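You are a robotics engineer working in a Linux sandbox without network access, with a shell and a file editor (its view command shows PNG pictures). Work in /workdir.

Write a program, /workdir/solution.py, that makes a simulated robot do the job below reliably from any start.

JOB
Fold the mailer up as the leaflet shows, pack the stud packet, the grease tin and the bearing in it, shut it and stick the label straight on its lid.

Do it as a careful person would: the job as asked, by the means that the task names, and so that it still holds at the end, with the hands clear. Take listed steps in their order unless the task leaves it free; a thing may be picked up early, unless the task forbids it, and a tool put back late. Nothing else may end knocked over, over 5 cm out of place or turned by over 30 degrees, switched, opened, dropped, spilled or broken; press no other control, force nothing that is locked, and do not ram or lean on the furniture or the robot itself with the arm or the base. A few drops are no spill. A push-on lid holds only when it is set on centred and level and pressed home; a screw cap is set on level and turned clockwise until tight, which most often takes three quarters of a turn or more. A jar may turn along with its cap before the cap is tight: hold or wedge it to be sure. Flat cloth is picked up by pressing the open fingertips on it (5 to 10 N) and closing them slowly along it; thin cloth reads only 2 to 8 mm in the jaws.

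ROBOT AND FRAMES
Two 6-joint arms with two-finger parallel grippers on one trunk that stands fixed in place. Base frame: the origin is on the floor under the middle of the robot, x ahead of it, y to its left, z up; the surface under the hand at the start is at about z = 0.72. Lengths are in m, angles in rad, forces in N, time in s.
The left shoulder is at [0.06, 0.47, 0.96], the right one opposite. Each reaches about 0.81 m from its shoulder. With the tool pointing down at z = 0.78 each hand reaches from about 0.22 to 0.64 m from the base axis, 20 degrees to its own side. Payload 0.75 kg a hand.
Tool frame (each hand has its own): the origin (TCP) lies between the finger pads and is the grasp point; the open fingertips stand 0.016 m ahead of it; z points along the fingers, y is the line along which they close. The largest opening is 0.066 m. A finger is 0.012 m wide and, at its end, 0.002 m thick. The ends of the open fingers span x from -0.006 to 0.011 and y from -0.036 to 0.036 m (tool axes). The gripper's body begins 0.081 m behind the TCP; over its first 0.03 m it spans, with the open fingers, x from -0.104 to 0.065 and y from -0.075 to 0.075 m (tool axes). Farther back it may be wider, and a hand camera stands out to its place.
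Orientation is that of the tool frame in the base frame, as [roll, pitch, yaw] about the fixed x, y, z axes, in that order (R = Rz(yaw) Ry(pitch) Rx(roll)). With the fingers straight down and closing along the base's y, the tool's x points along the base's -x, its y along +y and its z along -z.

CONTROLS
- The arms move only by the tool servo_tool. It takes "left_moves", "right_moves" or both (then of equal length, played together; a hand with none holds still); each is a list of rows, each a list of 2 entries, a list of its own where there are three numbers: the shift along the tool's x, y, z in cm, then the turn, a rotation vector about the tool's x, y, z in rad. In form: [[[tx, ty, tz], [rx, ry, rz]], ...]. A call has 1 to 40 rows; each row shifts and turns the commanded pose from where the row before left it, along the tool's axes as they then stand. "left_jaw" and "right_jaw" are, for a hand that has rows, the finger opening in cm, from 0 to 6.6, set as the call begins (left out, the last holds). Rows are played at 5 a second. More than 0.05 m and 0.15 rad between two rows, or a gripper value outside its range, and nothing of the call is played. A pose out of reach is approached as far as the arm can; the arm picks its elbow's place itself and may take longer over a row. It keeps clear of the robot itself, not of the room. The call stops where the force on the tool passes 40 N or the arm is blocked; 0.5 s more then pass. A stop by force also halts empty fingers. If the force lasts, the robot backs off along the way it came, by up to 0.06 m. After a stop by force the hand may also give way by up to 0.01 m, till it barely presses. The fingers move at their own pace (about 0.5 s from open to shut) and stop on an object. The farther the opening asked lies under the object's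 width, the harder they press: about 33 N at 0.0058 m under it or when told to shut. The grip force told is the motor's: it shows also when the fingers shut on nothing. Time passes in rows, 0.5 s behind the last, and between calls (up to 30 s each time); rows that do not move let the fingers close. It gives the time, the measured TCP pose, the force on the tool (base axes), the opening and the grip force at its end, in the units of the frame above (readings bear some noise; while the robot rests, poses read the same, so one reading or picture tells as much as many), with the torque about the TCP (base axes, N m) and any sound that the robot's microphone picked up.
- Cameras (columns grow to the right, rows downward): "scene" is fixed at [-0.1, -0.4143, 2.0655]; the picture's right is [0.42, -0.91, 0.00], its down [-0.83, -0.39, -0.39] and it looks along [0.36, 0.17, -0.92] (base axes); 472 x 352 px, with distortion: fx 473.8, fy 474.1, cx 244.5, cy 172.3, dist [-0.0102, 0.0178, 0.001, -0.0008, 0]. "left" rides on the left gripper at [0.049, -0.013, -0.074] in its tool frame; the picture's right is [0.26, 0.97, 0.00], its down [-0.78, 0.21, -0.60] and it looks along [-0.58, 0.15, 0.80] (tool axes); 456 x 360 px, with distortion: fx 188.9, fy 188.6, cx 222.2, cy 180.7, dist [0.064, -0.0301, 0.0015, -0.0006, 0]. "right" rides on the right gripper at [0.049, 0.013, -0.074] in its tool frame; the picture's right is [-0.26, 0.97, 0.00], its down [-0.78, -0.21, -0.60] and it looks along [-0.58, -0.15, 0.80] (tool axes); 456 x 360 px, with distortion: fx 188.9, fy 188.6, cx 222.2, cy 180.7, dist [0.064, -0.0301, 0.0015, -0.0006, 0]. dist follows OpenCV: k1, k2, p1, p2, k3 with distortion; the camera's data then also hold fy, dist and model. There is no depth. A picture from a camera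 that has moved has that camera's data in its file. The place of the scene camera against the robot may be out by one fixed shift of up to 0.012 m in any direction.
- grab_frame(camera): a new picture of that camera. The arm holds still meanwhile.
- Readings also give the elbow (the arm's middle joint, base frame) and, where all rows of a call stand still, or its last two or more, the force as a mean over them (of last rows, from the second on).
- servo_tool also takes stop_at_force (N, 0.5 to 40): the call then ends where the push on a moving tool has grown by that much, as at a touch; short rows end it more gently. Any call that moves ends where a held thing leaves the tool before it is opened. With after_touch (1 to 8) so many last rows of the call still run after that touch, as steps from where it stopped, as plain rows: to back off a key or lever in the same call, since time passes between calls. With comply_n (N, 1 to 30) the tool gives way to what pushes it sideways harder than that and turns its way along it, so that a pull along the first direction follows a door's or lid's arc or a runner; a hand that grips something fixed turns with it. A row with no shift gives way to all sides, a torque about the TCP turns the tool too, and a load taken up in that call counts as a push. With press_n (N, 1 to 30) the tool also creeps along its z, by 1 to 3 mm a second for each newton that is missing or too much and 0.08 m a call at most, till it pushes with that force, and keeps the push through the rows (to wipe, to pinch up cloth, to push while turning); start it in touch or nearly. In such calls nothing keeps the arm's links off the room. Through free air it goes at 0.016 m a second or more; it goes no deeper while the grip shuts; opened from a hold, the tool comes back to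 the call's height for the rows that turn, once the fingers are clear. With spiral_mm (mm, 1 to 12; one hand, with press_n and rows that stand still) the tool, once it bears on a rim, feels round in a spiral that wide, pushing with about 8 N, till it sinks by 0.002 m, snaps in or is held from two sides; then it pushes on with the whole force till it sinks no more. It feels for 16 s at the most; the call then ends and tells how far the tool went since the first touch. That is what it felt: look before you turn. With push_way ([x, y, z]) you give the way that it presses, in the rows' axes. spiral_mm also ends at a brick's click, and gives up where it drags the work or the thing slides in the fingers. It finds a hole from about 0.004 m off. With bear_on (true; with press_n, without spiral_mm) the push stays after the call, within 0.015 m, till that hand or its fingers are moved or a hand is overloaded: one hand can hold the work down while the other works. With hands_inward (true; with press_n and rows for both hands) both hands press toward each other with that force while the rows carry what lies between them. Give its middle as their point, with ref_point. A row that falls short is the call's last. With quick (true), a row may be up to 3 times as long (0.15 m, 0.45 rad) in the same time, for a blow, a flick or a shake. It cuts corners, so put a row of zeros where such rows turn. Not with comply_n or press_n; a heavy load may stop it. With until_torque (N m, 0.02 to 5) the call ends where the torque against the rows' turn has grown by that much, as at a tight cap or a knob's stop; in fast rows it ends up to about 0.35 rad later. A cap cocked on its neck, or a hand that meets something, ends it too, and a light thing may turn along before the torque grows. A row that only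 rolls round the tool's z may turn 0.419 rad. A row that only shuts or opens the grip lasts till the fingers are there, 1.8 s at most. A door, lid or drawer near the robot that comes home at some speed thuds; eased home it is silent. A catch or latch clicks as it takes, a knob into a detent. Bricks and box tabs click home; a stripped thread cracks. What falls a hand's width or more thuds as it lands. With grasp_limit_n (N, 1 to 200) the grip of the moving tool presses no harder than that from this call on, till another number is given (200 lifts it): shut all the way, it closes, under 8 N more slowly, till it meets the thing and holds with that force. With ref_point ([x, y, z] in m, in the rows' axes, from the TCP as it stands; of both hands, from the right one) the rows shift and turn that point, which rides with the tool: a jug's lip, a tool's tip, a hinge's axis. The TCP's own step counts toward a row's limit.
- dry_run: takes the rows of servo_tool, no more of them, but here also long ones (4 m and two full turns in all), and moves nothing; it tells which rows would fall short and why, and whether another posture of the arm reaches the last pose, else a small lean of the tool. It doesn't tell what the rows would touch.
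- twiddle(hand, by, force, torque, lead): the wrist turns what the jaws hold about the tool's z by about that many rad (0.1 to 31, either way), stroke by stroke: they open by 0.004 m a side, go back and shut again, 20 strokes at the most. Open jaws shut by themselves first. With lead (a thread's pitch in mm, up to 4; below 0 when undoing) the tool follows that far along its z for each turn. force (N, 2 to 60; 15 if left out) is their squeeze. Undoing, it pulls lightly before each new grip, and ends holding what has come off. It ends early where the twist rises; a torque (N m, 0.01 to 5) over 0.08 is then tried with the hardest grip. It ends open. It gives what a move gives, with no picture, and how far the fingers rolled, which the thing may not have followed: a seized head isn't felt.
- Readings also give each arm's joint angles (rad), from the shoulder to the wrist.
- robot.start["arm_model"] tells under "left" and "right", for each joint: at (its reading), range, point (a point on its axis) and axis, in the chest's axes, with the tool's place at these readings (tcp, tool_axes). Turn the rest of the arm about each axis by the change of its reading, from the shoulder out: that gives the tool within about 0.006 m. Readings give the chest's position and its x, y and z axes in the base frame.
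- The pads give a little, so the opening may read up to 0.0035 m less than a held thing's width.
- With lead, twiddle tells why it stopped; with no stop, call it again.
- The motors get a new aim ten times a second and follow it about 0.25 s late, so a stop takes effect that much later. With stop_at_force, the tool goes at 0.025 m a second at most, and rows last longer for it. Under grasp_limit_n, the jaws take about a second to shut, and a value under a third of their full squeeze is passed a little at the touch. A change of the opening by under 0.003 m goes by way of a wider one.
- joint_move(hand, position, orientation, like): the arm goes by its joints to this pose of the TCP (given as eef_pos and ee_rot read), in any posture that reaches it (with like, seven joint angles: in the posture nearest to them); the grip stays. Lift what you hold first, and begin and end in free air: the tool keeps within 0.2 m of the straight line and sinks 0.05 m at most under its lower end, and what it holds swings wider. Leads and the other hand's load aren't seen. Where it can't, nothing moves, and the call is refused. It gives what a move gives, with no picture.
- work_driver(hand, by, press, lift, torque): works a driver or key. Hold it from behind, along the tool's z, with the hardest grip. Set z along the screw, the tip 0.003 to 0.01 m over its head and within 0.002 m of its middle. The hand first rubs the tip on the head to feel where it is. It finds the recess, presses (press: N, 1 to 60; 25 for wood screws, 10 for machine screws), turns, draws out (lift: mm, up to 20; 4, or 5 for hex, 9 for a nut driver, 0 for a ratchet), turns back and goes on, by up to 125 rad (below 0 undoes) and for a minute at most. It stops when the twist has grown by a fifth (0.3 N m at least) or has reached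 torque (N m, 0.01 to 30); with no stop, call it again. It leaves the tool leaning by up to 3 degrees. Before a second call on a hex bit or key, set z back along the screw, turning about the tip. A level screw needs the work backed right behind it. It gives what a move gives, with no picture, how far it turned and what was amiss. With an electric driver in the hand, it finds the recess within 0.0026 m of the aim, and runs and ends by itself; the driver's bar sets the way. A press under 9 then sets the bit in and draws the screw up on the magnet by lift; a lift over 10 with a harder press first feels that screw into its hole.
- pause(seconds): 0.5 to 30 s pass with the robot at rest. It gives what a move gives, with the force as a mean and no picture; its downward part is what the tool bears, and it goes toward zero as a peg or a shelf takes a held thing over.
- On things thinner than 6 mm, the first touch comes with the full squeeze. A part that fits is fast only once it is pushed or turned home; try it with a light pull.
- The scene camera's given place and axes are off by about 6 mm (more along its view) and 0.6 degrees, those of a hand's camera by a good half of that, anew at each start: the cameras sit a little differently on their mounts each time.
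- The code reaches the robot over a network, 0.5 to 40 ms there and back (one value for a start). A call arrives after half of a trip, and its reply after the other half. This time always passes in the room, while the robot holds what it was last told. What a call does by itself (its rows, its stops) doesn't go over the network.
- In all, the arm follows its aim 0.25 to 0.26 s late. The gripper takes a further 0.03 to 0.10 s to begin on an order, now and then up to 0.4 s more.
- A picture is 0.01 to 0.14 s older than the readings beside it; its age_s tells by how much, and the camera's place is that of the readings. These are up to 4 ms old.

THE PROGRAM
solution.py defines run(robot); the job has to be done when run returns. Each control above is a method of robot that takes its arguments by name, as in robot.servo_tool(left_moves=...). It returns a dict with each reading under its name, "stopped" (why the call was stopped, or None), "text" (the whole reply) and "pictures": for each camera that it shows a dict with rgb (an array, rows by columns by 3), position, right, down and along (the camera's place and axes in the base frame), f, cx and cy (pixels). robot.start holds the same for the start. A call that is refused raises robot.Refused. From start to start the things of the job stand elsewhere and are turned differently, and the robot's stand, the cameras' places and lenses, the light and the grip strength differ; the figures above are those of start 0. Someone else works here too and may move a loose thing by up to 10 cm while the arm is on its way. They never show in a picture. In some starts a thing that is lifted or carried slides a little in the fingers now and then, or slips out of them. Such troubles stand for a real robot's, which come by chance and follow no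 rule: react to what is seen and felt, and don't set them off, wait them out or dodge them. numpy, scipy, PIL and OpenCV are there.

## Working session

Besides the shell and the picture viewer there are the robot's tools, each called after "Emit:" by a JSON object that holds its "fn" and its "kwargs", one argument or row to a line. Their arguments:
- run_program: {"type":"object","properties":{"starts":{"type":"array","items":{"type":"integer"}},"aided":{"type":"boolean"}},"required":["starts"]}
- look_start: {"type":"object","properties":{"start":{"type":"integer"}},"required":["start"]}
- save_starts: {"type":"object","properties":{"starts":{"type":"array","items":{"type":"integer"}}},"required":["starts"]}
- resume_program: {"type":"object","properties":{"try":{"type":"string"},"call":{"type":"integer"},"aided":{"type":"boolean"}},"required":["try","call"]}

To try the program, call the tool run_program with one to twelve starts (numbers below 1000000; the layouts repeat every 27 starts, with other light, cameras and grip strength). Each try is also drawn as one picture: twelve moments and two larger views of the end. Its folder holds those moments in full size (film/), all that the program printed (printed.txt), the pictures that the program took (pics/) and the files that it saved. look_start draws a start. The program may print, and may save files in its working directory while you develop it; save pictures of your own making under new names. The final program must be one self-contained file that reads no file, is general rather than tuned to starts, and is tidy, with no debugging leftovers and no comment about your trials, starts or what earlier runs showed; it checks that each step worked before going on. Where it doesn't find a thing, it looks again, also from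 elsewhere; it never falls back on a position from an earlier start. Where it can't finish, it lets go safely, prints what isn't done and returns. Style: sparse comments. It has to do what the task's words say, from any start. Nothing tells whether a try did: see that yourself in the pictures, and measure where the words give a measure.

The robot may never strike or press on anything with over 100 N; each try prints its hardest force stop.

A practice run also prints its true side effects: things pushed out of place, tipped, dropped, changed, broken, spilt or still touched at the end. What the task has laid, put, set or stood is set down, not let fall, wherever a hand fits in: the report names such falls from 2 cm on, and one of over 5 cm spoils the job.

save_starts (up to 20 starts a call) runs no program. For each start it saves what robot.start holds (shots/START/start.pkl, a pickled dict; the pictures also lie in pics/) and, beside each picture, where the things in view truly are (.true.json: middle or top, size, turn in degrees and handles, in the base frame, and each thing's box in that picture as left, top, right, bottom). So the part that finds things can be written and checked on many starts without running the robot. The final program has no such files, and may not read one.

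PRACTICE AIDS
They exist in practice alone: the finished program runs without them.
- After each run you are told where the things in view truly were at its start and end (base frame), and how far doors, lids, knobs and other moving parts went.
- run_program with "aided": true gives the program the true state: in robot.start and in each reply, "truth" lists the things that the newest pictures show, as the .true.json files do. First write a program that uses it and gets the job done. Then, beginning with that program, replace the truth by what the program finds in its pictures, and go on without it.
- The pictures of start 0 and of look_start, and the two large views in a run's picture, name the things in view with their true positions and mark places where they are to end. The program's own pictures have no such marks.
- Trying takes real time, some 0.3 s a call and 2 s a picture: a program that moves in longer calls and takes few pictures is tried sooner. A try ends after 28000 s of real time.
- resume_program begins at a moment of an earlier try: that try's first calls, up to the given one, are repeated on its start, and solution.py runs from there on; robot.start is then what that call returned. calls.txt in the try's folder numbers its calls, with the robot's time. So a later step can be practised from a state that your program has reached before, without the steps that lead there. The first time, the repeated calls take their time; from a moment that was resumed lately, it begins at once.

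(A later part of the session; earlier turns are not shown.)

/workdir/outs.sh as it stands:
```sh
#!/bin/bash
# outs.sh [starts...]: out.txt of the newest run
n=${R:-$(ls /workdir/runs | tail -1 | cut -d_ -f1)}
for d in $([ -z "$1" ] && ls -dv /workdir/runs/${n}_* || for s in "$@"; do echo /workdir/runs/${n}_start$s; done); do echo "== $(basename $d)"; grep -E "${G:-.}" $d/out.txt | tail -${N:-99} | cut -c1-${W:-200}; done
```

Emit:
{"fn": "run_program", "kwargs": {
  "starts": [1,3,14,18,20,24],
  "aided": true
}}

```text
start 1: the program ran to its end; ended at 908 s after 568 calls; force stops 0; side effects: none; picture: runs/073_start1/film.png
truly, at the start (base frame, m): mailer middle [0.423, -0.119, 0.721], turned 144.0 degrees; stud packet middle [0.329, 0.122, 0.728], turned 27.0 degrees; mailer inside top [0.421, -0.122, 0.723], turned 144.0 degrees; grease tin middle [0.534, 0.143, 0.728], turned 141.0 degrees; bearing middle [0.527, 0.051, 0.728], turned 105.0 degrees; label middle [0.251, -0.434, 0.795], turned -124.0 degrees; mailer left back ear middle [0.463, -0.247, 0.721], turned to 0.0 degrees (shut 90.0, open 0.0); mailer left lid wing middle [0.409, -0.309, 0.721], turned to 0.0 degrees (shut 90.0, open 0.0); mailer left wall top middle [0.547, -0.208, 0.721], turned to -0.0 degrees (shut 90.0, open 0.0); mailer left outer wall middle [0.52, -0.188, 0.721], turned to -0.0 degrees (shut 90.0, open 0.0); mailer left inner wall middle [0.574, -0.227, 0.721], turned to -0.0 degrees (shut 90.0, open 0.0); mailer back wall middle [0.375, -0.185, 0.721], turned to -0.0 degrees (shut 90.0, open 0.0); mailer lid middle [0.328, -0.251, 0.721], turned to -0.0 degrees (shut 90.0, open 0.0); leaflet middle [0.553, -0.529, 0.863], turned -87.0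 degrees; mailer tuck flap middle [0.284, -0.313, 0.721], turned to -0.0 degrees (shut 90.0, open 0.0); mailer left front ear middle [0.558, -0.116, 0.721], turned to -0.0 degrees (shut 90.0, open 0.0)
truly, at the end (base frame, m): mailer middle [0.399, 0.034, 0.721], turned -89.0 degrees; mailer inside top [0.403, 0.034, 0.723], turned -89.0 degrees; bearing middle [0.578, 0.264, 0.728], turned 164.0 degrees; label middle [0.251, -0.434, 0.795], turned -124.0 degrees; mailer right inner wall middle [0.402, -0.112, 0.767], turned to 87.9 degrees (shut 90.0, open 0.0); mailer right lid wing middle [0.48, -0.063, 0.829], turned to 0.3 degrees (shut 90.0, open 0.0); mailer left lid wing middle [0.476, 0.135, 0.829], turned to -2.6 degrees (shut 90.0, open 0.0); mailer left inner wall middle [0.395, 0.22, 0.722], turned to -0.0 degrees (shut 90.0, open 0.0); mailer left wall top middle [0.395, 0.187, 0.722], turned to -0.0 degrees (shut 90.0, open 0.0); mailer right outer wall middle [0.402, -0.084, 0.729], turned to 14.3 degrees (shut 90.0, open 0.0); mailer right back ear middle [0.438, -0.051, 0.755], turned to 87.4 degrees (shut 90.0, open 0.0); mailer right front ear middle [0.368, -0.052, 0.753], turned to 89.5 degrees (shut 90.0, open 0.0); mailer left front ear middle [0.364, 0.119, 0.753], turned to 87.9 degrees (shut 90.0, open 0.0); mailer left back ear middle [0.434, 0.119, 0.755], turned to 91.4 degrees (shut 90.0, open 0.0); mailer left outer wall middle [0.396, 0.153, 0.722], turned to 0.2 degrees (shut 90.0, open 0.0); mailer tuck flap middle [0.496, 0.036, 0.903], turned to 0.1 degrees (shut 90.0, open 0.0)
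truly, parts that move: mailer left back ear turns from 90 (shut) to 0 (open) degrees: 0 at the start, -3.2 to 163.3 on the way, 91.4 at the end; mailer left lid wing turns from 90 (shut) to 0 (open) degrees: 0 at the start, -17.4 to 40.1 on the way, -2.6 at the end; mailer left wall top turns from 90 (shut) to 0 (open) degrees: -0 at the start, -0 to -0 on the way, -0 at the end; mailer left outer wall turns from 90 (shut) to 0 (open) degrees: -0 at the start, -0 to 4.4 on the way, 0.2 at the end; mailer left inner wall turns from 90 (shut) to 0 (open) degrees: -0 at the start, -0 to -0 on the way, -0 at the end; mailer back wall turns from 90 (shut) to 0 (open) degrees: -0 at the start, -0.1 to 92.8 on the way, 75.7 at the end; mailer lid turns from 90 (shut) to 0 (open) degrees: -0 at the start, -1.1 to 1.2 on the way, 0 at the end; mailer tuck flap turns from 90 (shut) to 0 (open) degrees: -0 at the start, -0.1 to 0.2 on the way, 0.1 at the end

start 3: the program ran to its end; ended at 1202 s after 698 calls; force stops 0; side effects: none; picture: runs/073_start3/film.png
truly, at the start (base frame, m): mailer middle [0.33, -0.152, 0.721], turned -88.0 degrees; stud packet middle [0.259, 0.191, 0.728], turned -110.0 degrees; mailer inside top [0.334, -0.152, 0.723], turned -88.0 degrees; grease tin middle [0.545, 0.089, 0.728], turned 156.0 degrees; bearing middle [0.472, 0.043, 0.728], turned 2.0 degrees; label middle [0.25, -0.481, 0.795], turned -111.0 degrees; mailer left inner wall middle [0.325, 0.034, 0.721], turned to -0.0 degrees (shut 90.0, open 0.0); mailer left wall top middle [0.326, 0.001, 0.721], turned to -0.0 degrees (shut 90.0, open 0.0); mailer left outer wall middle [0.327, -0.033, 0.721], turned to -0.0 degrees (shut 90.0, open 0.0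); mailer left back ear middle [0.408, -0.042, 0.721], turned to 0.0 degrees (shut 90.0, open 0.0); mailer right back ear middle [0.414, -0.257, 0.721], turned to 0.0 degrees (shut 90.0, open 0.0); mailer left front ear middle [0.246, -0.047, 0.721], turned to -0.0 degrees (shut 90.0, open 0.0); mailer right lid wing middle [0.495, -0.246, 0.721], turned to 0.0 degrees (shut 90.0, open 0.0); mailer right outer wall middle [0.334, -0.271, 0.721], turned to -0.0 degrees (shut 90.0, open 0.0); mailer right wall top middle [0.335, -0.305, 0.721], turned to -0.0 degrees (shut 90.0, open 0.0); leaflet middle [0.575, -0.486, 0.863], turned -101.0 degrees
truly, at the end (base frame, m): mailer middle [0.429, 0.047, 0.721], turned -101.0 degrees; stud packet middle [0.429, 0.075, 0.731], turned -8.0 degrees; bearing middle [0.401, 0.027, 0.731], turned -135.0 degrees; label middle [0.25, -0.481, 0.795], turned -111.0 degrees; mailer right wall top middle [0.413, -0.036, 0.783], turned to 86.4 degrees (shut 90.0, open 0.0); mailer left lid wing middle [0.44, 0.122, 0.793], turned to 94.6 degrees (shut 90.0, open 0.0); mailer right lid wing middle [0.412, -0.026, 0.793], turned to 93.2 degrees (shut 90.0, open 0.0); mailer left wall top middle [0.446, 0.131, 0.783], turned to 84.9 degrees (shut 90.0, open 0.0); mailer right outer wall middle [0.413, -0.039, 0.752], turned to 89.6 degrees (shut 90.0, open 0.0); mailer left outer wall middle [0.446, 0.134, 0.752], turned to 89.6 degrees (shut 90.0, open 0.0); mailer right inner wall middle [0.414, -0.032, 0.753], turned to 92.9 degrees (shut 90.0, open 0.0); mailer left inner wall middle [0.445, 0.127, 0.753], turned to 94.4 degrees (shut 90.0, open 0.0); mailer tuck flap middle [0.373, 0.058, 0.833], turned to 48.3 degrees (shut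 90.0, open 0.0); mailer lid middle [0.438, 0.046, 0.811], turned to 53.8 degrees (shut 90.0, open 0.0); mailer front wall middle [0.38, 0.057, 0.752], turned to 91.3 degrees (shut 90.0, open 0.0); spacer bush middle [0.358, 0.5, 0.731], turned -90.0 degrees
truly, parts that move: mailer left inner wall turns from 90 (shut) to 0 (open) degrees: -0 at the start, -0 to 114.5 on the way, 94.4 at the end; mailer left wall top turns from 90 (shut) to 0 (open) degrees: -0 at the start, -0.5 to 89.3 on the way, 84.9 at the end; mailer left outer wall turns from 90 (shut) to 0 (open) degrees: -0 at the start, -0.1 to 90.7 on the way, 89.6 at the end; mailer left back ear turns from 90 (shut) to 0 (open) degrees: 0 at the start, -3.3 to 164.5 on the way, 89.5 at the end; mailer right back ear turns from 90 (shut) to 0 (open) degrees: 0 at the start, -3.3 to 154.4 on the way, 89.5 at the end; mailer left front ear turns from 90 (shut) to 0 (open) degrees: -0 at the start, -11 to 172 on the way, 89.5 at the end; mailer right lid wing turns from 90 (shut) to 0 (open) degrees: 0 at the start, -6.3 to 172 on the way, 93.2 at the end; mailer right outer wall turns from 90 (shut) to 0 (open) degrees: -0 at the start, -3.7 to 90.4 on the way, 89.6 at the end

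start 14: the program ran to its end; ended at 1184 s after 689 calls; force stops 0; side effects: none; picture: runs/073_start14/film.png
truly, at the start (base frame, m): mailer middle [0.318, -0.216, 0.721], turned -79.0 degrees; stud packet middle [0.334, 0.094, 0.728], turned 142.0 degrees; mailer inside top [0.322, -0.216, 0.723], turned -79.0 degrees; grease tin middle [0.509, 0.23, 0.728], turned -134.0 degrees; bearing middle [0.427, 0.039, 0.728], turned 144.0 degrees; label middle [0.236, -0.539, 0.795], turned -98.0 degrees; leaflet middle [0.535, -0.544, 0.863], turned -89.0 degrees; mailer right inner wall middle [0.354, -0.399, 0.721], turned to -0.0 degrees (shut 90.0, open 0.0); mailer right wall top middle [0.348, -0.366, 0.721], turned to -0.0 degrees (shut 90.0, open 0.0); mailer left inner wall middle [0.282, -0.034, 0.721], turned to -0.0 degrees (shut 90.0, open 0.0); mailer right outer wall middle [0.341, -0.333, 0.721], turned to -0.0 degrees (shut 90.0, open 0.0); mailer left wall top middle [0.288, -0.067, 0.721], turned to -0.0 degrees (shut 90.0, open 0.0); mailer right back ear middle [0.418, -0.306, 0.721], turned to 0.0 degrees (shut 90.0, open 0.0); label feeder middle [0.281, -0.546, 0.757], turned -98.0 degrees; mailer left outer wall middle [0.295, -0.1, 0.721], turned to -0.0 degrees (shut 90.0, open 0.0); mailer right front ear middle [0.26, -0.338, 0.721], turned to -0.0 degrees (shut 90.0, open 0.0)
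truly, at the end (base frame, m): mailer middle [0.419, 0.044, 0.721], turned -97.0 degrees; stud packet middle [0.413, 0.072, 0.731], turned -10.0 degrees; bearing middle [0.389, 0.023, 0.731], turned 106.0 degrees; label middle [0.236, -0.539, 0.795], turned -98.0 degrees; mailer left wall top middle [0.429, 0.128, 0.783], turned to 88.4 degrees (shut 90.0, open 0.0); mailer left lid wing middle [0.424, 0.119, 0.793], turned to 94.7 degrees (shut 90.0, open 0.0); mailer right wall top middle [0.408, -0.041, 0.783], turned to 88.4 degrees (shut 90.0, open 0.0); mailer right lid wing middle [0.405, -0.03, 0.793], turned to 94.6 degrees (shut 90.0, open 0.0); mailer left outer wall middle [0.43, 0.132, 0.752], turned to 89.5 degrees (shut 90.0, open 0.0); mailer left front ear middle [0.4, 0.132, 0.751], turned to 89.4 degrees (shut 90.0, open 0.0); mailer left inner wall middle [0.429, 0.125, 0.753], turned to 90.9 degrees (shut 90.0, open 0.0); mailer right outer wall middle [0.407, -0.044, 0.752], turned to 89.5 degrees (shut 90.0, open 0.0); mailer right inner wall middle [0.408, -0.037, 0.753], turned to 90.9 degrees (shut 90.0, open 0.0); mailer tuck flap middle [0.36, 0.051, 0.839], turned to 34.0 degrees (shut 90.0, open 0.0); mailer lid middle [0.427, 0.043, 0.811], turned to 54.1 degrees (shut 90.0, open 0.0); mailer front wall middle [0.367, 0.051, 0.752], turned to 88.4 degrees (shut 90.0, open 0.0)
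truly, parts that move: mailer right inner wall turns from 90 (shut) to 0 (open) degrees: -0 at the start, -0.1 to 103.8 on the way, 90.9 at the end; mailer right wall top turns from 90 (shut) to 0 (open) degrees: -0 at the start, -0.8 to 98.1 on the way, 88.4 at the end; mailer left inner wall turns from 90 (shut) to 0 (open) degrees: -0 at the start, -0 to 111.6 on the way, 90.9 at the end; mailer right outer wall turns from 90 (shut) to 0 (open) degrees: -0 at the start, -2.5 to 90.4 on the way, 89.5 at the end; mailer left wall top turns from 90 (shut) to 0 (open) degrees: -0 at the start, -0.8 to 91.7 on the way, 88.4 at the end; mailer right back ear turns from 90 (shut) to 0 (open) degrees: 0 at the start, -4.7 to 160.6 on the way, 89.5 at the end; mailer left outer wall turns from 90 (shut) to 0 (open) degrees: -0 at the start, -0.1 to 90.8 on the way, 89.5 at the end; mailer right front ear turns from 90 (shut) to 0 (open) degrees: -0 at the start, -7.5 to 172 on the way, 89.4 at the end

start 18: the program ran to its end; ended at 1204 s after 709 calls; force stops 0; side effects: none; picture: runs/073_start18/film.png
truly, at the start (base frame, m): mailer middle [0.274, -0.11, 0.721], turned -110.0 degrees; stud packet middle [0.51, 0.053, 0.728], turned 8.0 degrees; mailer inside top [0.278, -0.112, 0.723], turned -110.0 degrees; grease tin middle [0.42, 0.308, 0.728], turned -88.0 degrees; bearing middle [0.242, 0.115, 0.728], turned 168.0 degrees; label middle [0.233, -0.448, 0.795], turned -99.0 degrees; mailer left inner wall middle [0.339, 0.064, 0.721], turned to -0.0 degrees (shut 90.0, open 0.0); mailer left wall top middle [0.328, 0.033, 0.721], turned to -0.0 degrees (shut 90.0, open 0.0); mailer right back ear middle [0.312, -0.239, 0.721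], turned to 0.0 degrees (shut 90.0, open 0.0); mailer right lid wing middle [0.392, -0.26, 0.721], turned to 0.0 degrees (shut 90.0, open 0.0); mailer left outer wall middle [0.316, 0.001, 0.721], turned to -0.0 degrees (shut 90.0, open 0.0); mailer back wall middle [0.351, -0.139, 0.721], turned to -0.0 degrees (shut 90.0, open 0.0); mailer lid middle [0.427, -0.167, 0.721], turned to -0.0 degrees (shut 90.0, open 0.0); mailer left front ear middle [0.237, 0.019, 0.721], turned to -0.0 degrees (shut 90.0, open 0.0); mailer right outer wall middle [0.233, -0.222, 0.721], turned to -0.0 degrees (shut 90.0, open 0.0); mailer right wall top middle [0.221, -0.253, 0.721], turned to -0.0 degrees (shut 90.0, open 0.0)
truly, at the end (base frame, m): mailer middle [0.48, 0.027, 0.721], turned -110.0 degrees; stud packet middle [0.478, 0.062, 0.731], turned -19.0 degrees; mailer inside top [0.484, 0.025, 0.723], turned -110.0 degrees; grease tin middle [0.49, -0.001, 0.731], turned -98.0 degrees; bearing middle [0.445, 0.015, 0.731], turned 162.0 degrees; label middle [0.233, -0.448, 0.795], turned -99.0 degrees; mailer right wall top middle [0.45, -0.053, 0.782], turned to 90.9 degrees (shut 90.0, open 0.0); mailer right lid wing middle [0.45, -0.043, 0.793], turned to 94.3 degrees (shut 90.0, open 0.0); mailer right outer wall middle [0.449, -0.056, 0.752], turned to 89.6 degrees (shut 90.0, open 0.0); mailer left lid wing middle [0.503, 0.099, 0.793], turned to 92.8 degrees (shut 90.0, open 0.0); mailer left wall top middle [0.509, 0.107, 0.782], turned to 91.6 degrees (shut 90.0, open 0.0); mailer tuck flap middle [0.425, 0.047, 0.834], turned to 46.5 degrees (shut 90.0, open 0.0); mailer left outer wall middle [0.511, 0.11, 0.752], turned to 89.6 degrees (shut 90.0, open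 0.0); mailer lid middle [0.489, 0.023, 0.811], turned to 53.9 degrees (shut 90.0, open 0.0); mailer front wall middle [0.432, 0.044, 0.752], turned to 91.3 degrees (shut 90.0, open 0.0); staking punch middle [0.443, 0.436, 0.757], turned -90.0 degrees
truly, parts that move: mailer left inner wall turns from 90 (shut) to 0 (open) degrees: -0 at the start, -0 to 109.5 on the way, 87.7 at the end; mailer left wall top turns from 90 (shut) to 0 (open) degrees: -0 at the start, -0.7 to 94.8 on the way, 91.6 at the end; mailer right back ear turns from 90 (shut) to 0 (open) degrees: 0 at the start, -4.7 to 153.6 on the way, 89.5 at the end; mailer right lid wing turns from 90 (shut) to 0 (open) degrees: 0 at the start, -5.4 to 172 on the way, 94.3 at the end; mailer left outer wall turns from 90 (shut) to 0 (open) degrees: -0 at the start, -0.1 to 90.5 on the way, 89.6 at the end; mailer back wall turns from 90 (shut) to 0 (open) degrees: -0 at the start, -0.1 to 92.7 on the way, 91.3 at the end; mailer lid turns from 90 (shut) to 0 (open) degrees: -0 at the start, -2.9 to 87.3 on the way, 53.9 at the end; mailer left front ear turns from 90 (shut) to 0 (open) degrees: -0 at the start, -10.6 to 172 on the way, 89.5 at the end

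start 20: the program ran to its end; ended at 863 s after 548 calls; force stops 1, the hardest at 40 N; side effects: none; picture: runs/073_start20/film.png
truly, at the start (base frame, m): mailer middle [0.312, -0.093, 0.721], turned -106.0 degrees; stud packet middle [0.539, 0.233, 0.728], turned 145.0 degrees; mailer inside top [0.315, -0.094, 0.723], turned -106.0 degrees; grease tin middle [0.222, 0.139, 0.728], turned 31.0 degrees; bearing middle [0.398, 0.243, 0.728], turned -99.0 degrees; label middle [0.38, -0.383, 0.795], turned -105.0 degrees; mailer left inner wall middle [0.363, 0.085, 0.721], turned to -0.0 degrees (shut 90.0, open 0.0); mailer left wall top middle [0.354, 0.054, 0.721], turned to -0.0 degrees (shut 90.0, open 0.0); mailer left outer wall middle [0.344, 0.021, 0.721], turned to -0.0 degrees (shut 90.0, open 0.0); mailer left front ear middle [0.264, 0.032, 0.721], turned to -0.0 degrees (shut 90.0, open 0.0); mailer right outer wall middle [0.279, -0.208, 0.721], turned to -0.0 degrees (shut 90.0, open 0.0); mailer right back ear middle [0.36, -0.219, 0.721], turned to 0.0 degrees (shut 90.0, open 0.0); mailer back wall middle [0.391, -0.116, 0.721], turned to -0.0 degrees (shut 90.0, open 0.0); mailer right wall top middle [0.27, -0.24, 0.721], turned to -0.0 degrees (shut 90.0, open 0.0); mailer left back ear middle [0.419, -0.012, 0.721], turned to 0.0 degrees (shut 90.0, open 0.0); mailer right front ear middle [0.205, -0.175, 0.721], turned to -0.0 degrees (shut 90.0, open 0.0)
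truly, at the end (base frame, m): mailer middle [0.39, 0.031, 0.721], turned -95.0 degrees; mailer inside top [0.394, 0.031, 0.723], turned -95.0 degrees; bearing middle [0.582, 0.253, 0.728], turned -107.0 degrees; label middle [0.38, -0.383, 0.795], turned -105.0 degrees; mailer left lid wing middle [0.471, 0.123, 0.831], turned to -2.6 degrees (shut 90.0, open 0.0); mailer right lid wing middle [0.451, -0.074, 0.831], turned to -1.3 degrees (shut 90.0, open 0.0); mailer right inner wall middle [0.376, -0.116, 0.765], turned to 88.0 degrees (shut 90.0, open 0.0); mailer left inner wall middle [0.408, 0.216, 0.723], turned to -0.0 degrees (shut 90.0, open 0.0); mailer left wall top middle [0.405, 0.184, 0.722], turned to 0.0 degrees (shut 90.0, open 0.0); mailer left back ear middle [0.432, 0.112, 0.754], turned to 90.2 degrees (shut 90.0, open 0.0); mailer left front ear middle [0.364, 0.121, 0.754], turned to 86.0 degrees (shut 90.0, open 0.0); mailer right back ear middle [0.416, -0.058, 0.754], turned to 87.2 degrees (shut 90.0, open 0.0); mailer right front ear middle [0.347, -0.051, 0.754], turned to 85.8 degrees (shut 90.0, open 0.0); mailer right outer wall middle [0.379, -0.086, 0.728], turned to 12.1 degrees (shut 90.0, open 0.0); mailer left outer wall middle [0.401, 0.15, 0.722], turned to 0.7 degrees (shut 90.0, open 0.0); mailer tuck flap middle [0.473, 0.023, 0.906], turned to 0.2 degrees (shut 90.0, open 0.0)
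truly, parts that move: mailer left inner wall turns from 90 (shut) to 0 (open) degrees: -0 at the start, -0 to 0.1 on the way, -0 at the end; mailer left wall top turns from 90 (shut) to 0 (open) degrees: -0 at the start, -0 to 0.1 on the way, 0 at the end; mailer left outer wall turns from 90 (shut) to 0 (open) degrees: -0 at the start, -0 to 2.6 on the way, 0.7 at the end; mailer left front ear turns from 90 (shut) to 0 (open) degrees: -0 at the start, -14.9 to 172 on the way, 86 at the end; mailer right outer wall turns from 90 (shut) to 0 (open) degrees: -0 at the start, -2.2 to 50.7 on the way, 12.1 at the end; mailer right back ear turns from 90 (shut) to 0 (open) degrees: 0 at the start, -5.3 to 161.1 on the way, 87.2 at the end; mailer back wall turns from 90 (shut) to 0 (open) degrees: -0 at the start, -0.1 to 92.8 on the way, 79.9 at the end; mailer right wall top turns from 90 (shut) to 0 (open) degrees: -0 at the start, -0.5 to 13.6 on the way, 2.2 at the end

start 24: the program ran to its end; ended at 1199 s after 671 calls; force stops 0; side effects: none; picture: runs/073_start24/film.png
truly, at the start (base frame, m): mailer middle [0.319, -0.187, 0.721], turned -89.0 degrees; stud packet middle [0.252, 0.126, 0.728], turned -154.0 degrees; mailer inside top [0.323, -0.187, 0.723], turned -89.0 degrees; grease tin middle [0.348, 0.083, 0.728], turned 125.0 degrees; bearing middle [0.57, 0.077, 0.728], turned 94.0 degrees; label middle [0.221, -0.482, 0.795], turned -93.0 degrees; mailer right back ear middle [0.401, -0.293, 0.721], turned to 0.0 degrees (shut 90.0, open 0.0); mailer right lid wing middle [0.483, -0.284, 0.721], turned to 0.0 degrees (shut 90.0, open 0.0); mailer right outer wall middle [0.32, -0.306, 0.721], turned to -0.0 degrees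 (shut 90.0, open 0.0); mailer right wall top middle [0.321, -0.34, 0.721], turned to -0.0 degrees (shut 90.0, open 0.0); mailer right inner wall middle [0.321, -0.372, 0.721], turned to -0.0 degrees (shut 90.0, open 0.0); mailer back wall middle [0.401, -0.186, 0.721], turned to -0.0 degrees (shut 90.0, open 0.0); mailer lid middle [0.481, -0.184, 0.721], turned to -0.0 degrees (shut 90.0, open 0.0); mailer left inner wall middle [0.316, -0.001, 0.721], turned to -0.0 degrees (shut 90.0, open 0.0); leaflet middle [0.52, -0.549, 0.863], turned -88.0 degrees; mailer left wall top middle [0.317, -0.034, 0.721], turned to -0.0 degrees (shut 90.0, open 0.0)
truly, at the end (base frame, m): label middle [0.386, 0.034, 0.782], turned -92.0 degrees; mailer left wall top middle [0.39, 0.142, 0.783], turned to 88.8 degrees (shut 90.0, open 0.0); mailer right wall top middle [0.385, -0.028, 0.782], turned to 93.6 degrees (shut 90.0, open 0.0); mailer left outer wall middle [0.39, 0.146, 0.752], turned to 89.5 degrees (shut 90.0, open 0.0); mailer right outer wall middle [0.385, -0.031, 0.752], turned to 89.6 degrees (shut 90.0, open 0.0); mailer left inner wall middle [0.39, 0.138, 0.753], turned to 90.5 degrees (shut 90.0, open 0.0); mailer left lid wing middle [0.391, 0.132, 0.758], turned to 94.7 degrees (shut 90.0, open 0.0); mailer right inner wall middle [0.385, -0.024, 0.752], turned to 85.7 degrees (shut 90.0, open 0.0); mailer right lid wing middle [0.387, -0.018, 0.758], turned to 94.9 degrees (shut 90.0, open 0.0); mailer lid middle [0.388, 0.057, 0.78], turned to 91.5 degrees (shut 90.0, open 0.0); mailer front wall middle [0.335, 0.059, 0.752], turned to 89.0 degrees (shut 90.0, open 0.0); mailer back wall middle [0.438, 0.056, 0.752], turned to 91.1 degrees (shut 90.0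, open 0.0); spacer bush middle [0.358, 0.45, 0.731], turned -90.0 degrees; staking punch middle [0.443, 0.478, 0.757], turned -90.0 degrees; punch plate middle [0.258, 0.46, 0.746], turned -90.0 degrees; spacer bush middle [0.358, 0.52, 0.731], turned -90.0 degrees
truly, parts that move: mailer right back ear turns from 90 (shut) to 0 (open) degrees: 0 at the start, -4.8 to 154 on the way, 89.5 at the end; mailer right lid wing turns from 90 (shut) to 0 (open) degrees: 0 at the start, -3.8 to 172 on the way, 94.9 at the end; mailer right outer wall turns from 90 (shut) to 0 (open) degrees: -0 at the start, -1.9 to 90.5 on the way, 89.6 at the end; mailer right wall top turns from 90 (shut) to 0 (open) degrees: -0 at the start, -0.9 to 98.1 on the way, 93.6 at the end; mailer right inner wall turns from 90 (shut) to 0 (open) degrees: -0 at the start, -0 to 113.8 on the way, 85.7 at the end; mailer back wall turns from 90 (shut) to 0 (open) degrees: -0 at the start, -0.1 to 92.7 on the way, 91.1 at the end; mailer lid turns from 90 (shut) to 0 (open) degrees: -0 at the start, -3 to 91.5 on the way, 91.5 at the end; mailer left inner wall turns from 90 (shut) to 0 (open) degrees: -0 at the start, -0 to 109.6 on the way, 90.5 at the end
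```

```bash
cd /workdir; G='RECOVER|EXC|DONE|packed.*False|label#|notice' N=8 W=170 ./outs.sh
```

```text
== 073_start1
EXC Failed("the right side wall hasn't locked") [('run', 5), ('fold', 18), ('lock_side', 381), ('attempt', 104), ('achieve', 173)]
== 073_start3
EXC Failed("the lid doesn't stay shut") [('run', 5), ('shut', 467), ('achieve', 173)]
== 073_start14
EXC Failed("the lid doesn't stay shut") [('run', 5), ('shut', 467), ('achieve', 173)]
== 073_start18
  packed grease tin False gr(22 0 11 9) be(-223 154 8 -16) st(-284 149 8 150)
EXC Failed("the lid doesn't stay shut") [('run', 5), ('shut', 467), ('achieve', 173)]
== 073_start20
RECOVER#180 Failed('stopped in row 1 (left hand): the force on the tool passed its limit at 40 N (the readings are from after the stop); the commanded pose is now ['in_pl
EXC Failed("the right side wall hasn't locked") [('run', 5), ('fold', 18), ('lock_side', 381), ('attempt', 104), ('achieve', 173)]
== 073_start24
label#634 [-0.6  0.2 -1.7] la(21 0 77 -2)t24 [0.785, 0.809]
label#646 [ 1.   1.1 -0.9] la(22 0 62 0)t3 [0.78, 0.784]
label#667 [ 1.3  1.  -0.9] la(23 0 62 0)t3 [0.78, 0.784]
DONE
```

```bash
cd /workdir && cat > sd.sh <<'E'
#!/bin/bash
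# sd.sh RUN_start 'regex of first line' lines : compact log from the first match on
grep -A400 -m${M:-1} -E "$2" /workdir/runs/$1/log.txt | grep -v "^ck\|^notice\|(-*1[89][0-9] -*[0-9]* 1[05]0)\|120 -70 170" | sed -E 's/ (gr|be|st)\([^)]*\)(t[0-9]+)?//g; s/ t[0-9]+ \([0-9. ]*\)//; s/ M\(-?[01] -?[01] -?[01]\)//' | cut -c1-${W:-120} | head -$3
E
chmod +x sd.sh; for s in 1 20; do echo == $s; ./sd.sh 073_start$s 'L\(-70 -?[0-9]+ 73' 30; done
```

```text
== 1
#332 L(-70 9 73) e(1 -2 2) F(-2 -2 3) 
#333 L(-70 9 73) e(2 -1 -1) F(-1 -3 2) 
#334 L(-70 9 73) e(2 1 0) F(1 0 -2) 
#335 L(-70 9 73) e(0 1 1) F(3 4 -4) 
#336 L(-70 9 61) e(-2 3 3) F(-2 -2 15)t1 
#337 L(-70 8 58) e(-2 5 6) F(-2 -2 21) o53 bw=68 
look#340 (379 25 -90) e(1 0 -2) bw 69 rbe 95?
#341 L(-70 6 55) e(0 -5 2) F(-4 -7 20) o39 M(-1 5 1) bw=93 lbe=96 llw=-2 
look#344 (385 26 -91) e(1 1 -2) bw 93 llw -2
#345 R(224 -14 10) e(0 2 0) F(2 -3 2) o40 M(1 -1 2) 
#346 R(224 -14 10) e(-1 1 -1) F(-2 3 -4) o40 M(1 -1 2) 
#347 R(224 -14 10) e(-1 1 0) F(-3 3 -4) o40 M(1 -1 2) 
#348 R(224 -14 10) e(0 -1 0) F(-2 3 -3) o40 M(1 -1 2) 
#349 R(212 -14 3) e(6 -1 -2) F(11 -7 7) o39 M(1 0 2) 
#350 R(114 -14 112) e(13 9 -4) F(12 -4 1) o40t4 low=4 riw=29 row=50 rwt=11 
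#351 R(225 -14 60) e(-1 3 -1) F(-2 5 -2) o40t1 lbe=97 low=2 riw=15 rwt=1 
look#354 (385 28 -92) e(0 1 -1) row 23?
#355 R(248 -15 45) e(-1 1 -3) F(0 1 1) 
#356 R(99 -14 103) e(19 8 -1) F(26 -10 11) o62 M(-44 20 -5) lbe=118 llw=6 riw=30 rwt=10 
#357 R(105 -15 66) e(2 -11 -15) F(6 -3 2) M(-41 11 -9) lbe=120 low=0 riw=107 row=24 rwt=13 
#358 R(103 -15 58) e(11 -6 -17) F(5 -4 3) M(-41 11 -9) riw=120 row=13 rwt=11 
#359 R(103 -15 45) e(12 0 -11) F(0 -1 3) M(-41 11 -9) riw=130 row=10 rwt=10 
#360 R(105 -15 28) e(12 4 -7) F(-1 0 3) M(-41 11 -9) riw=142 row=0 
#361 R(101 -15 28) e(5 3 -3) F(6 -1 2) M(-41 11 -9) riw=146 row=9 
#362 R(96 -15 28) e(3 2 -2) F(6 -2 3) o56 M(-41 11 -9) 
#363 R(91 -15 28) e(2 2 -2) F(5 -2 2) o45 M(-41 11 -9) 
#364 R(86 -15 28) e(2 2 -1) F(7 -2 2) o36 M(-41 11 -9) row=11 
#365 R(81 -15 28) e(2 2 -1) F(6 -2 2) o26 M(-41 11 -9) 
#366 R(80 -15 28) e(1 1 -1) F(6 -3 3) M(-40 11 -9) riw=138 row=4 rwt=7 
#367 R(82 -15 28) e(0 1 -1) F(-4 2 -2) M(-40 11 -9) 
== 20
#308 L(-70 10 73) e(1 0 1) F(-2 -4 2) 
#309 L(-70 10 61) e(3 1 1) F(-2 -2 16)t1 lbe=95 
#310 L(-70 7 59) e(3 2 4) F(-3 -5 23) o55 bw=71 
look#313 (383 25 -91) e(1 0 -1) bw 72 rbe 97? lbe 95/100
#314 L(-70 4 56) e(4 -5 2) F(-5 -10 24) o45 M(-1 4 0) bw=93 lbe=98 llw=-5 l=-1 
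look#317 (388 27 -92) e(1 1 -1) bw 93 llw -5/-1
#318 R(224 -14 10) e(-2 -1 -1) F(2 -2 2) o40 
#319 R(224 -14 10) e(-1 1 0) F(-1 -1 -3) o40 
#320 R(212 -14 3) e(6 1 -2) F(13 -6 9) o39 lbe=100 
#321 R(114 -14 112) e(13 11 -3) F(15 -5 0) o39 M(-3 -3 -2)t2 lbe=104 llw=-3 low=3 riw=29 row=51 rwt=10 
#322 R(225 -14 60) e(-2 2 0) F(-3 3 -2) o40 M(-3 -3 -2) riw=15 rwt=1 
look#325 (386 30 -95) e(1 1 -1) row 23? lbe 104/100
#326 R(248 -15 45) e(-2 0 0) F(0 1 2) 
#327 R(99 -14 103) e(19 11 0) F(27 -10 13) o63 M(-44 21 -4) lbe=121 llw=4 low=1 riw=30 rwt=10 
#328 R(105 -15 66) e(1 -9 -13) F(5 -2 2) M(-37 10 -9) llw=6 riw=108 row=30 rwt=14 
#329 R(103 -15 58) e(9 -5 -16) F(6 -3 2) M(-37 10 -9) riw=124 row=19 rwt=12 
#330 R(103 -15 45) e(11 -2 -10) F(-1 -1 3) M(-37 10 -9) riw=132 row=14 
#331 R(105 -15 28) e(10 3 -6) F(-1 0 2) M(-37 10 -9) riw=148 row=5 rwt=10 
#332 R(101 -15 28) e(0 1 0) F(4 -1 1) M(-36 10 -9) row=15 
#333 R(96 -15 28) e(-1 0 2) F(6 -2 3) o56 M(-36 10 -9) riw=146 row=17 rwt=8 
#334 R(91 -15 28) e(-2 0 1) F(6 -1 3) o45 M(-36 10 -9) 
#335 R(86 -15 28) e(-1 1 1) F(5 -3 3) o36 M(-36 10 -9) riw=148 
#336 R(81 -15 28) e(-1 1 2) F(5 -3 2) o26 M(-36 10 -9) 
#337 R(80 -15 28) e(-2 0 2) F(6 -2 3) M(-36 10 -9) riw=141 row=9 
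#338 R(82 -15 28) e(-3 -1 1) F(-4 2 -1) M(-36 10 -9) 
#339 R(85 -15 28) e(-5 -4 -1) F(5 -2 3) M(-36 10 -10) riw=143 
#340 R(85 -15 28) e(-8 -8 -3) F(5 -1 2) M(-36 10 -10) riw=147 
#341 R(82 -15 28) e(-3 0 1) F(-5 2 -2) o26 M(-36 10 -10) row=16 
#342 R(80 -15 28) e(-2 0 2) F(4 -2 2) M(-36 10 -10) riw=142 row=10 rwt=6 
#343 R(82 -15 28) e(-2 0 2) F(-4 2 -2) M(-36 10 -10) riw=140 
```

```bash
cd /workdir && for s in 3 14 18 24; do echo == $s $(grep -c "R(114 -14 112" runs/073_start$s/log.txt) $(sed '/L(-70 -*[0-9]* 73/q' runs/073_start$s/log.txt | for k in fw bw rfe rbe lfe lbe; do sed '/L(-70 -*[0-9]* 73/q' runs/073_start$s/log.txt | grep -o " $k=[0-9]*" | tail -1; done); ./sd.sh 073_start$s 'L\(-70 -?[0-9]+ 73' 40 | sed '/R(114 -14/q' | grep -v "R(2[12]\| 73) "; done; for s in 1 20; do for k in fw bw rfe rbe lfe lbe; do sed '/L(-70 -*[0-9]* 73/q' runs/073_start$s/log.txt | grep -o " $k=[0-9]*" | tail -1; done | tr -d '\n'; echo; done; ./sd.sh 073_start20 'R\(117 -95' 16
```

```text
== 3 1 fw=80 bw=63 rfe=91 rbe=86 lfe=86 lbe=92
#287 L(-70 9 61) e(2 2 2) F(0 -3 17)t1 lbe=96 
#288 L(-70 8 58) e(3 0 4) F(-3 -6 22) o52 bw=72 
look#291 (379 24 -90) e(0 1 0) bw 73 rbe 93? lbe 99
#292 L(-70 7 55) e(5 -7 1) F(-2 -7 22) o38 M(0 4 -1) bw=93 lbe=101 llw=-2 
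look#295 (383 26 -92) e(0 2 -1) bw 93
#296 L(-70 10 54) e(8 -9 2) F(0 -6 20) o36 M(2 0 1) bw=87 fw=86 lbe=104 
look#299 (384 26 -92) e(0 1 -1) fw 86 bw 87
#304 R(114 -14 112) e(-1 -3 2) F(4 -3 0) o40 lbe=106 lfe=88 riw=28 rwt=10 
== 14 1 fw=81 bw=66 rfe=88 rbe=90 lfe=90 lbe=90
#279 L(-70 7 61) e(1 4 1) F(-1 -1 16)t2 
#280 L(-70 6 58) e(1 4 4) F(-4 -4 23) o52 bw=72 
look#283 (378 30 -90) e(1 0 0) bw 73 rbe 96?
#284 L(-70 5 55) e(3 -4 2) F(-3 -7 23) o37 M(0 2 0) bw=93 fw=79 lbe=97 llw=-2 
look#287 (381 31 -91) e(1 1 -1) bw 93 lbe 98 llw -2
#288 L(-70 9 54) e(5 -7 1) F(0 -3 22) o34 bw=89 fw=86 lbe=101 lfe=91 
look#291 (381 31 -91) e(1 1 -1) fw 86
#296 R(114 -14 112) e(-2 -3 1) F(4 -4 1) o40 lbe=102 riw=27 rwt=10 
== 18 1 fw=82 bw=65 rfe=88 rbe=85 lfe=90 lbe=89
#279 L(-70 9 61) e(1 4 2) F(-1 -1 14)t1 lbe=91 
#280 L(-70 6 58) e(1 1 4) F(-4 -7 22) o54 bw=75 
look#283 (382 27 -89) e(1 -1 1) bw 76 rfe 93? rbe 94?
#284 L(-70 4 56) e(2 -5 2) F(-4 -9 23) o42 M(-1 2 -1) bw=93 lbe=94 llw=-4 
look#287 (385 29 -90) e(1 1 0) bw 93 llw -4
#288 L(-70 8 55) e(5 -9 1) F(-4 -10 24) o38 bw=90 fw=86 lbe=96 llw=-3 
look#291 (386 29 -90) e(1 1 1) fw 86
#296 R(114 -14 112) e(-1 -1 1) F(5 -3 1) o40 lbe=100 lfe=95 riw=27 rwt=10 
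== 24 1 fw=84 bw=65 rfe=90 rbe=86 lfe=90 lbe=92
#301 L(-70 10 61) e(2 -1 1) F(-1 -2 16) lbe=96 
#302 L(-70 7 59) e(2 -3 3) F(-2 -6 23) o54 bw=75 lbe=98 
look#305 (381 32 -92) e(1 1 0) bw 76 rbe 91? lbe 99/91
#306 L(-70 4 56) e(5 -8 1) F(-2 -7 22) o42 M(0 2 -1) bw=93 fw=80 lbe=101 lfe=92 llw=-4 
look#309 (383 33 -93) e(0 1 0) bw 93 lbe 101/92 llw -4
#310 L(-70 8 56) e(6 -9 1) F(2 -2 19) o40 bw=88 fw=86 
look#313 (384 33 -93) e(1 1 0) fw 86 bw 88 lbe 102/92
#318 R(114 -14 112) e(-1 -1 3) F(5 -3 0) o40 riw=25 rwt=10 
 fw=81 bw=63 rfe=90 rbe=88 lfe=88 lbe=91
 fw=82 bw=66 rfe=90 rbe=90 lfe=89 lbe=90
#261 R(117 -95 28) e(0 -1 0) F(1 -2 2) o40 
#262 R(53 -43 28) e(-2 -2 -1) F(2 -2 2) o40 fw=77 rfe=139 
#263 R(52 -50 28) e(-2 2 -1) F(-9 6 -1) o6 fw=91 rfe=172 
#264 R(52 -44 28) e(0 1 -1) F(2 -3 2) o40 fw=82 rfe=138 
#265 R(162 -69 38) e(-1 1 -1) F(-2 2 -3) o40 fw=80 rfe=90 
#266 R(121 73 16) e(-3 0 -1) F(2 -3 2) rbe=1 
#267 R(91 23 31) e(-2 -1 -2) F(-1 4 -4) bw=80 rbe=86 
#268 R(53 41 26) e(0 3 -1) F(4 -3 3) bw=66 rbe=161 
#269 
#270 R(154 45 35) e(0 -1 -3) F(-1 2 -4) rbe=90 
#271 L(-160 -15 110) e(0 3 2) F(4 4 -2) R(190 0 90) e(-1 1 -2) F(-1 3 -2) 
look#275 (386 25 -90) e(-1 1 0) bw 65? rfe 90/94 rbe 90/98
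#276 L(-190 -40 80) e(1 2 -1) F(1 0 2) R(45 -15 110) e(-1 -3 1) F(4 -2 0) 
#277 R(45 -15 13) e(-1 -2 0) F(3 -3 2) 
#278 R(45 -15 4) e(-4 0 -2) F(3 0 19) 
#279 L(-117 -95 28) e(-1 -1 0) F(-2 -2 3) o40 
```

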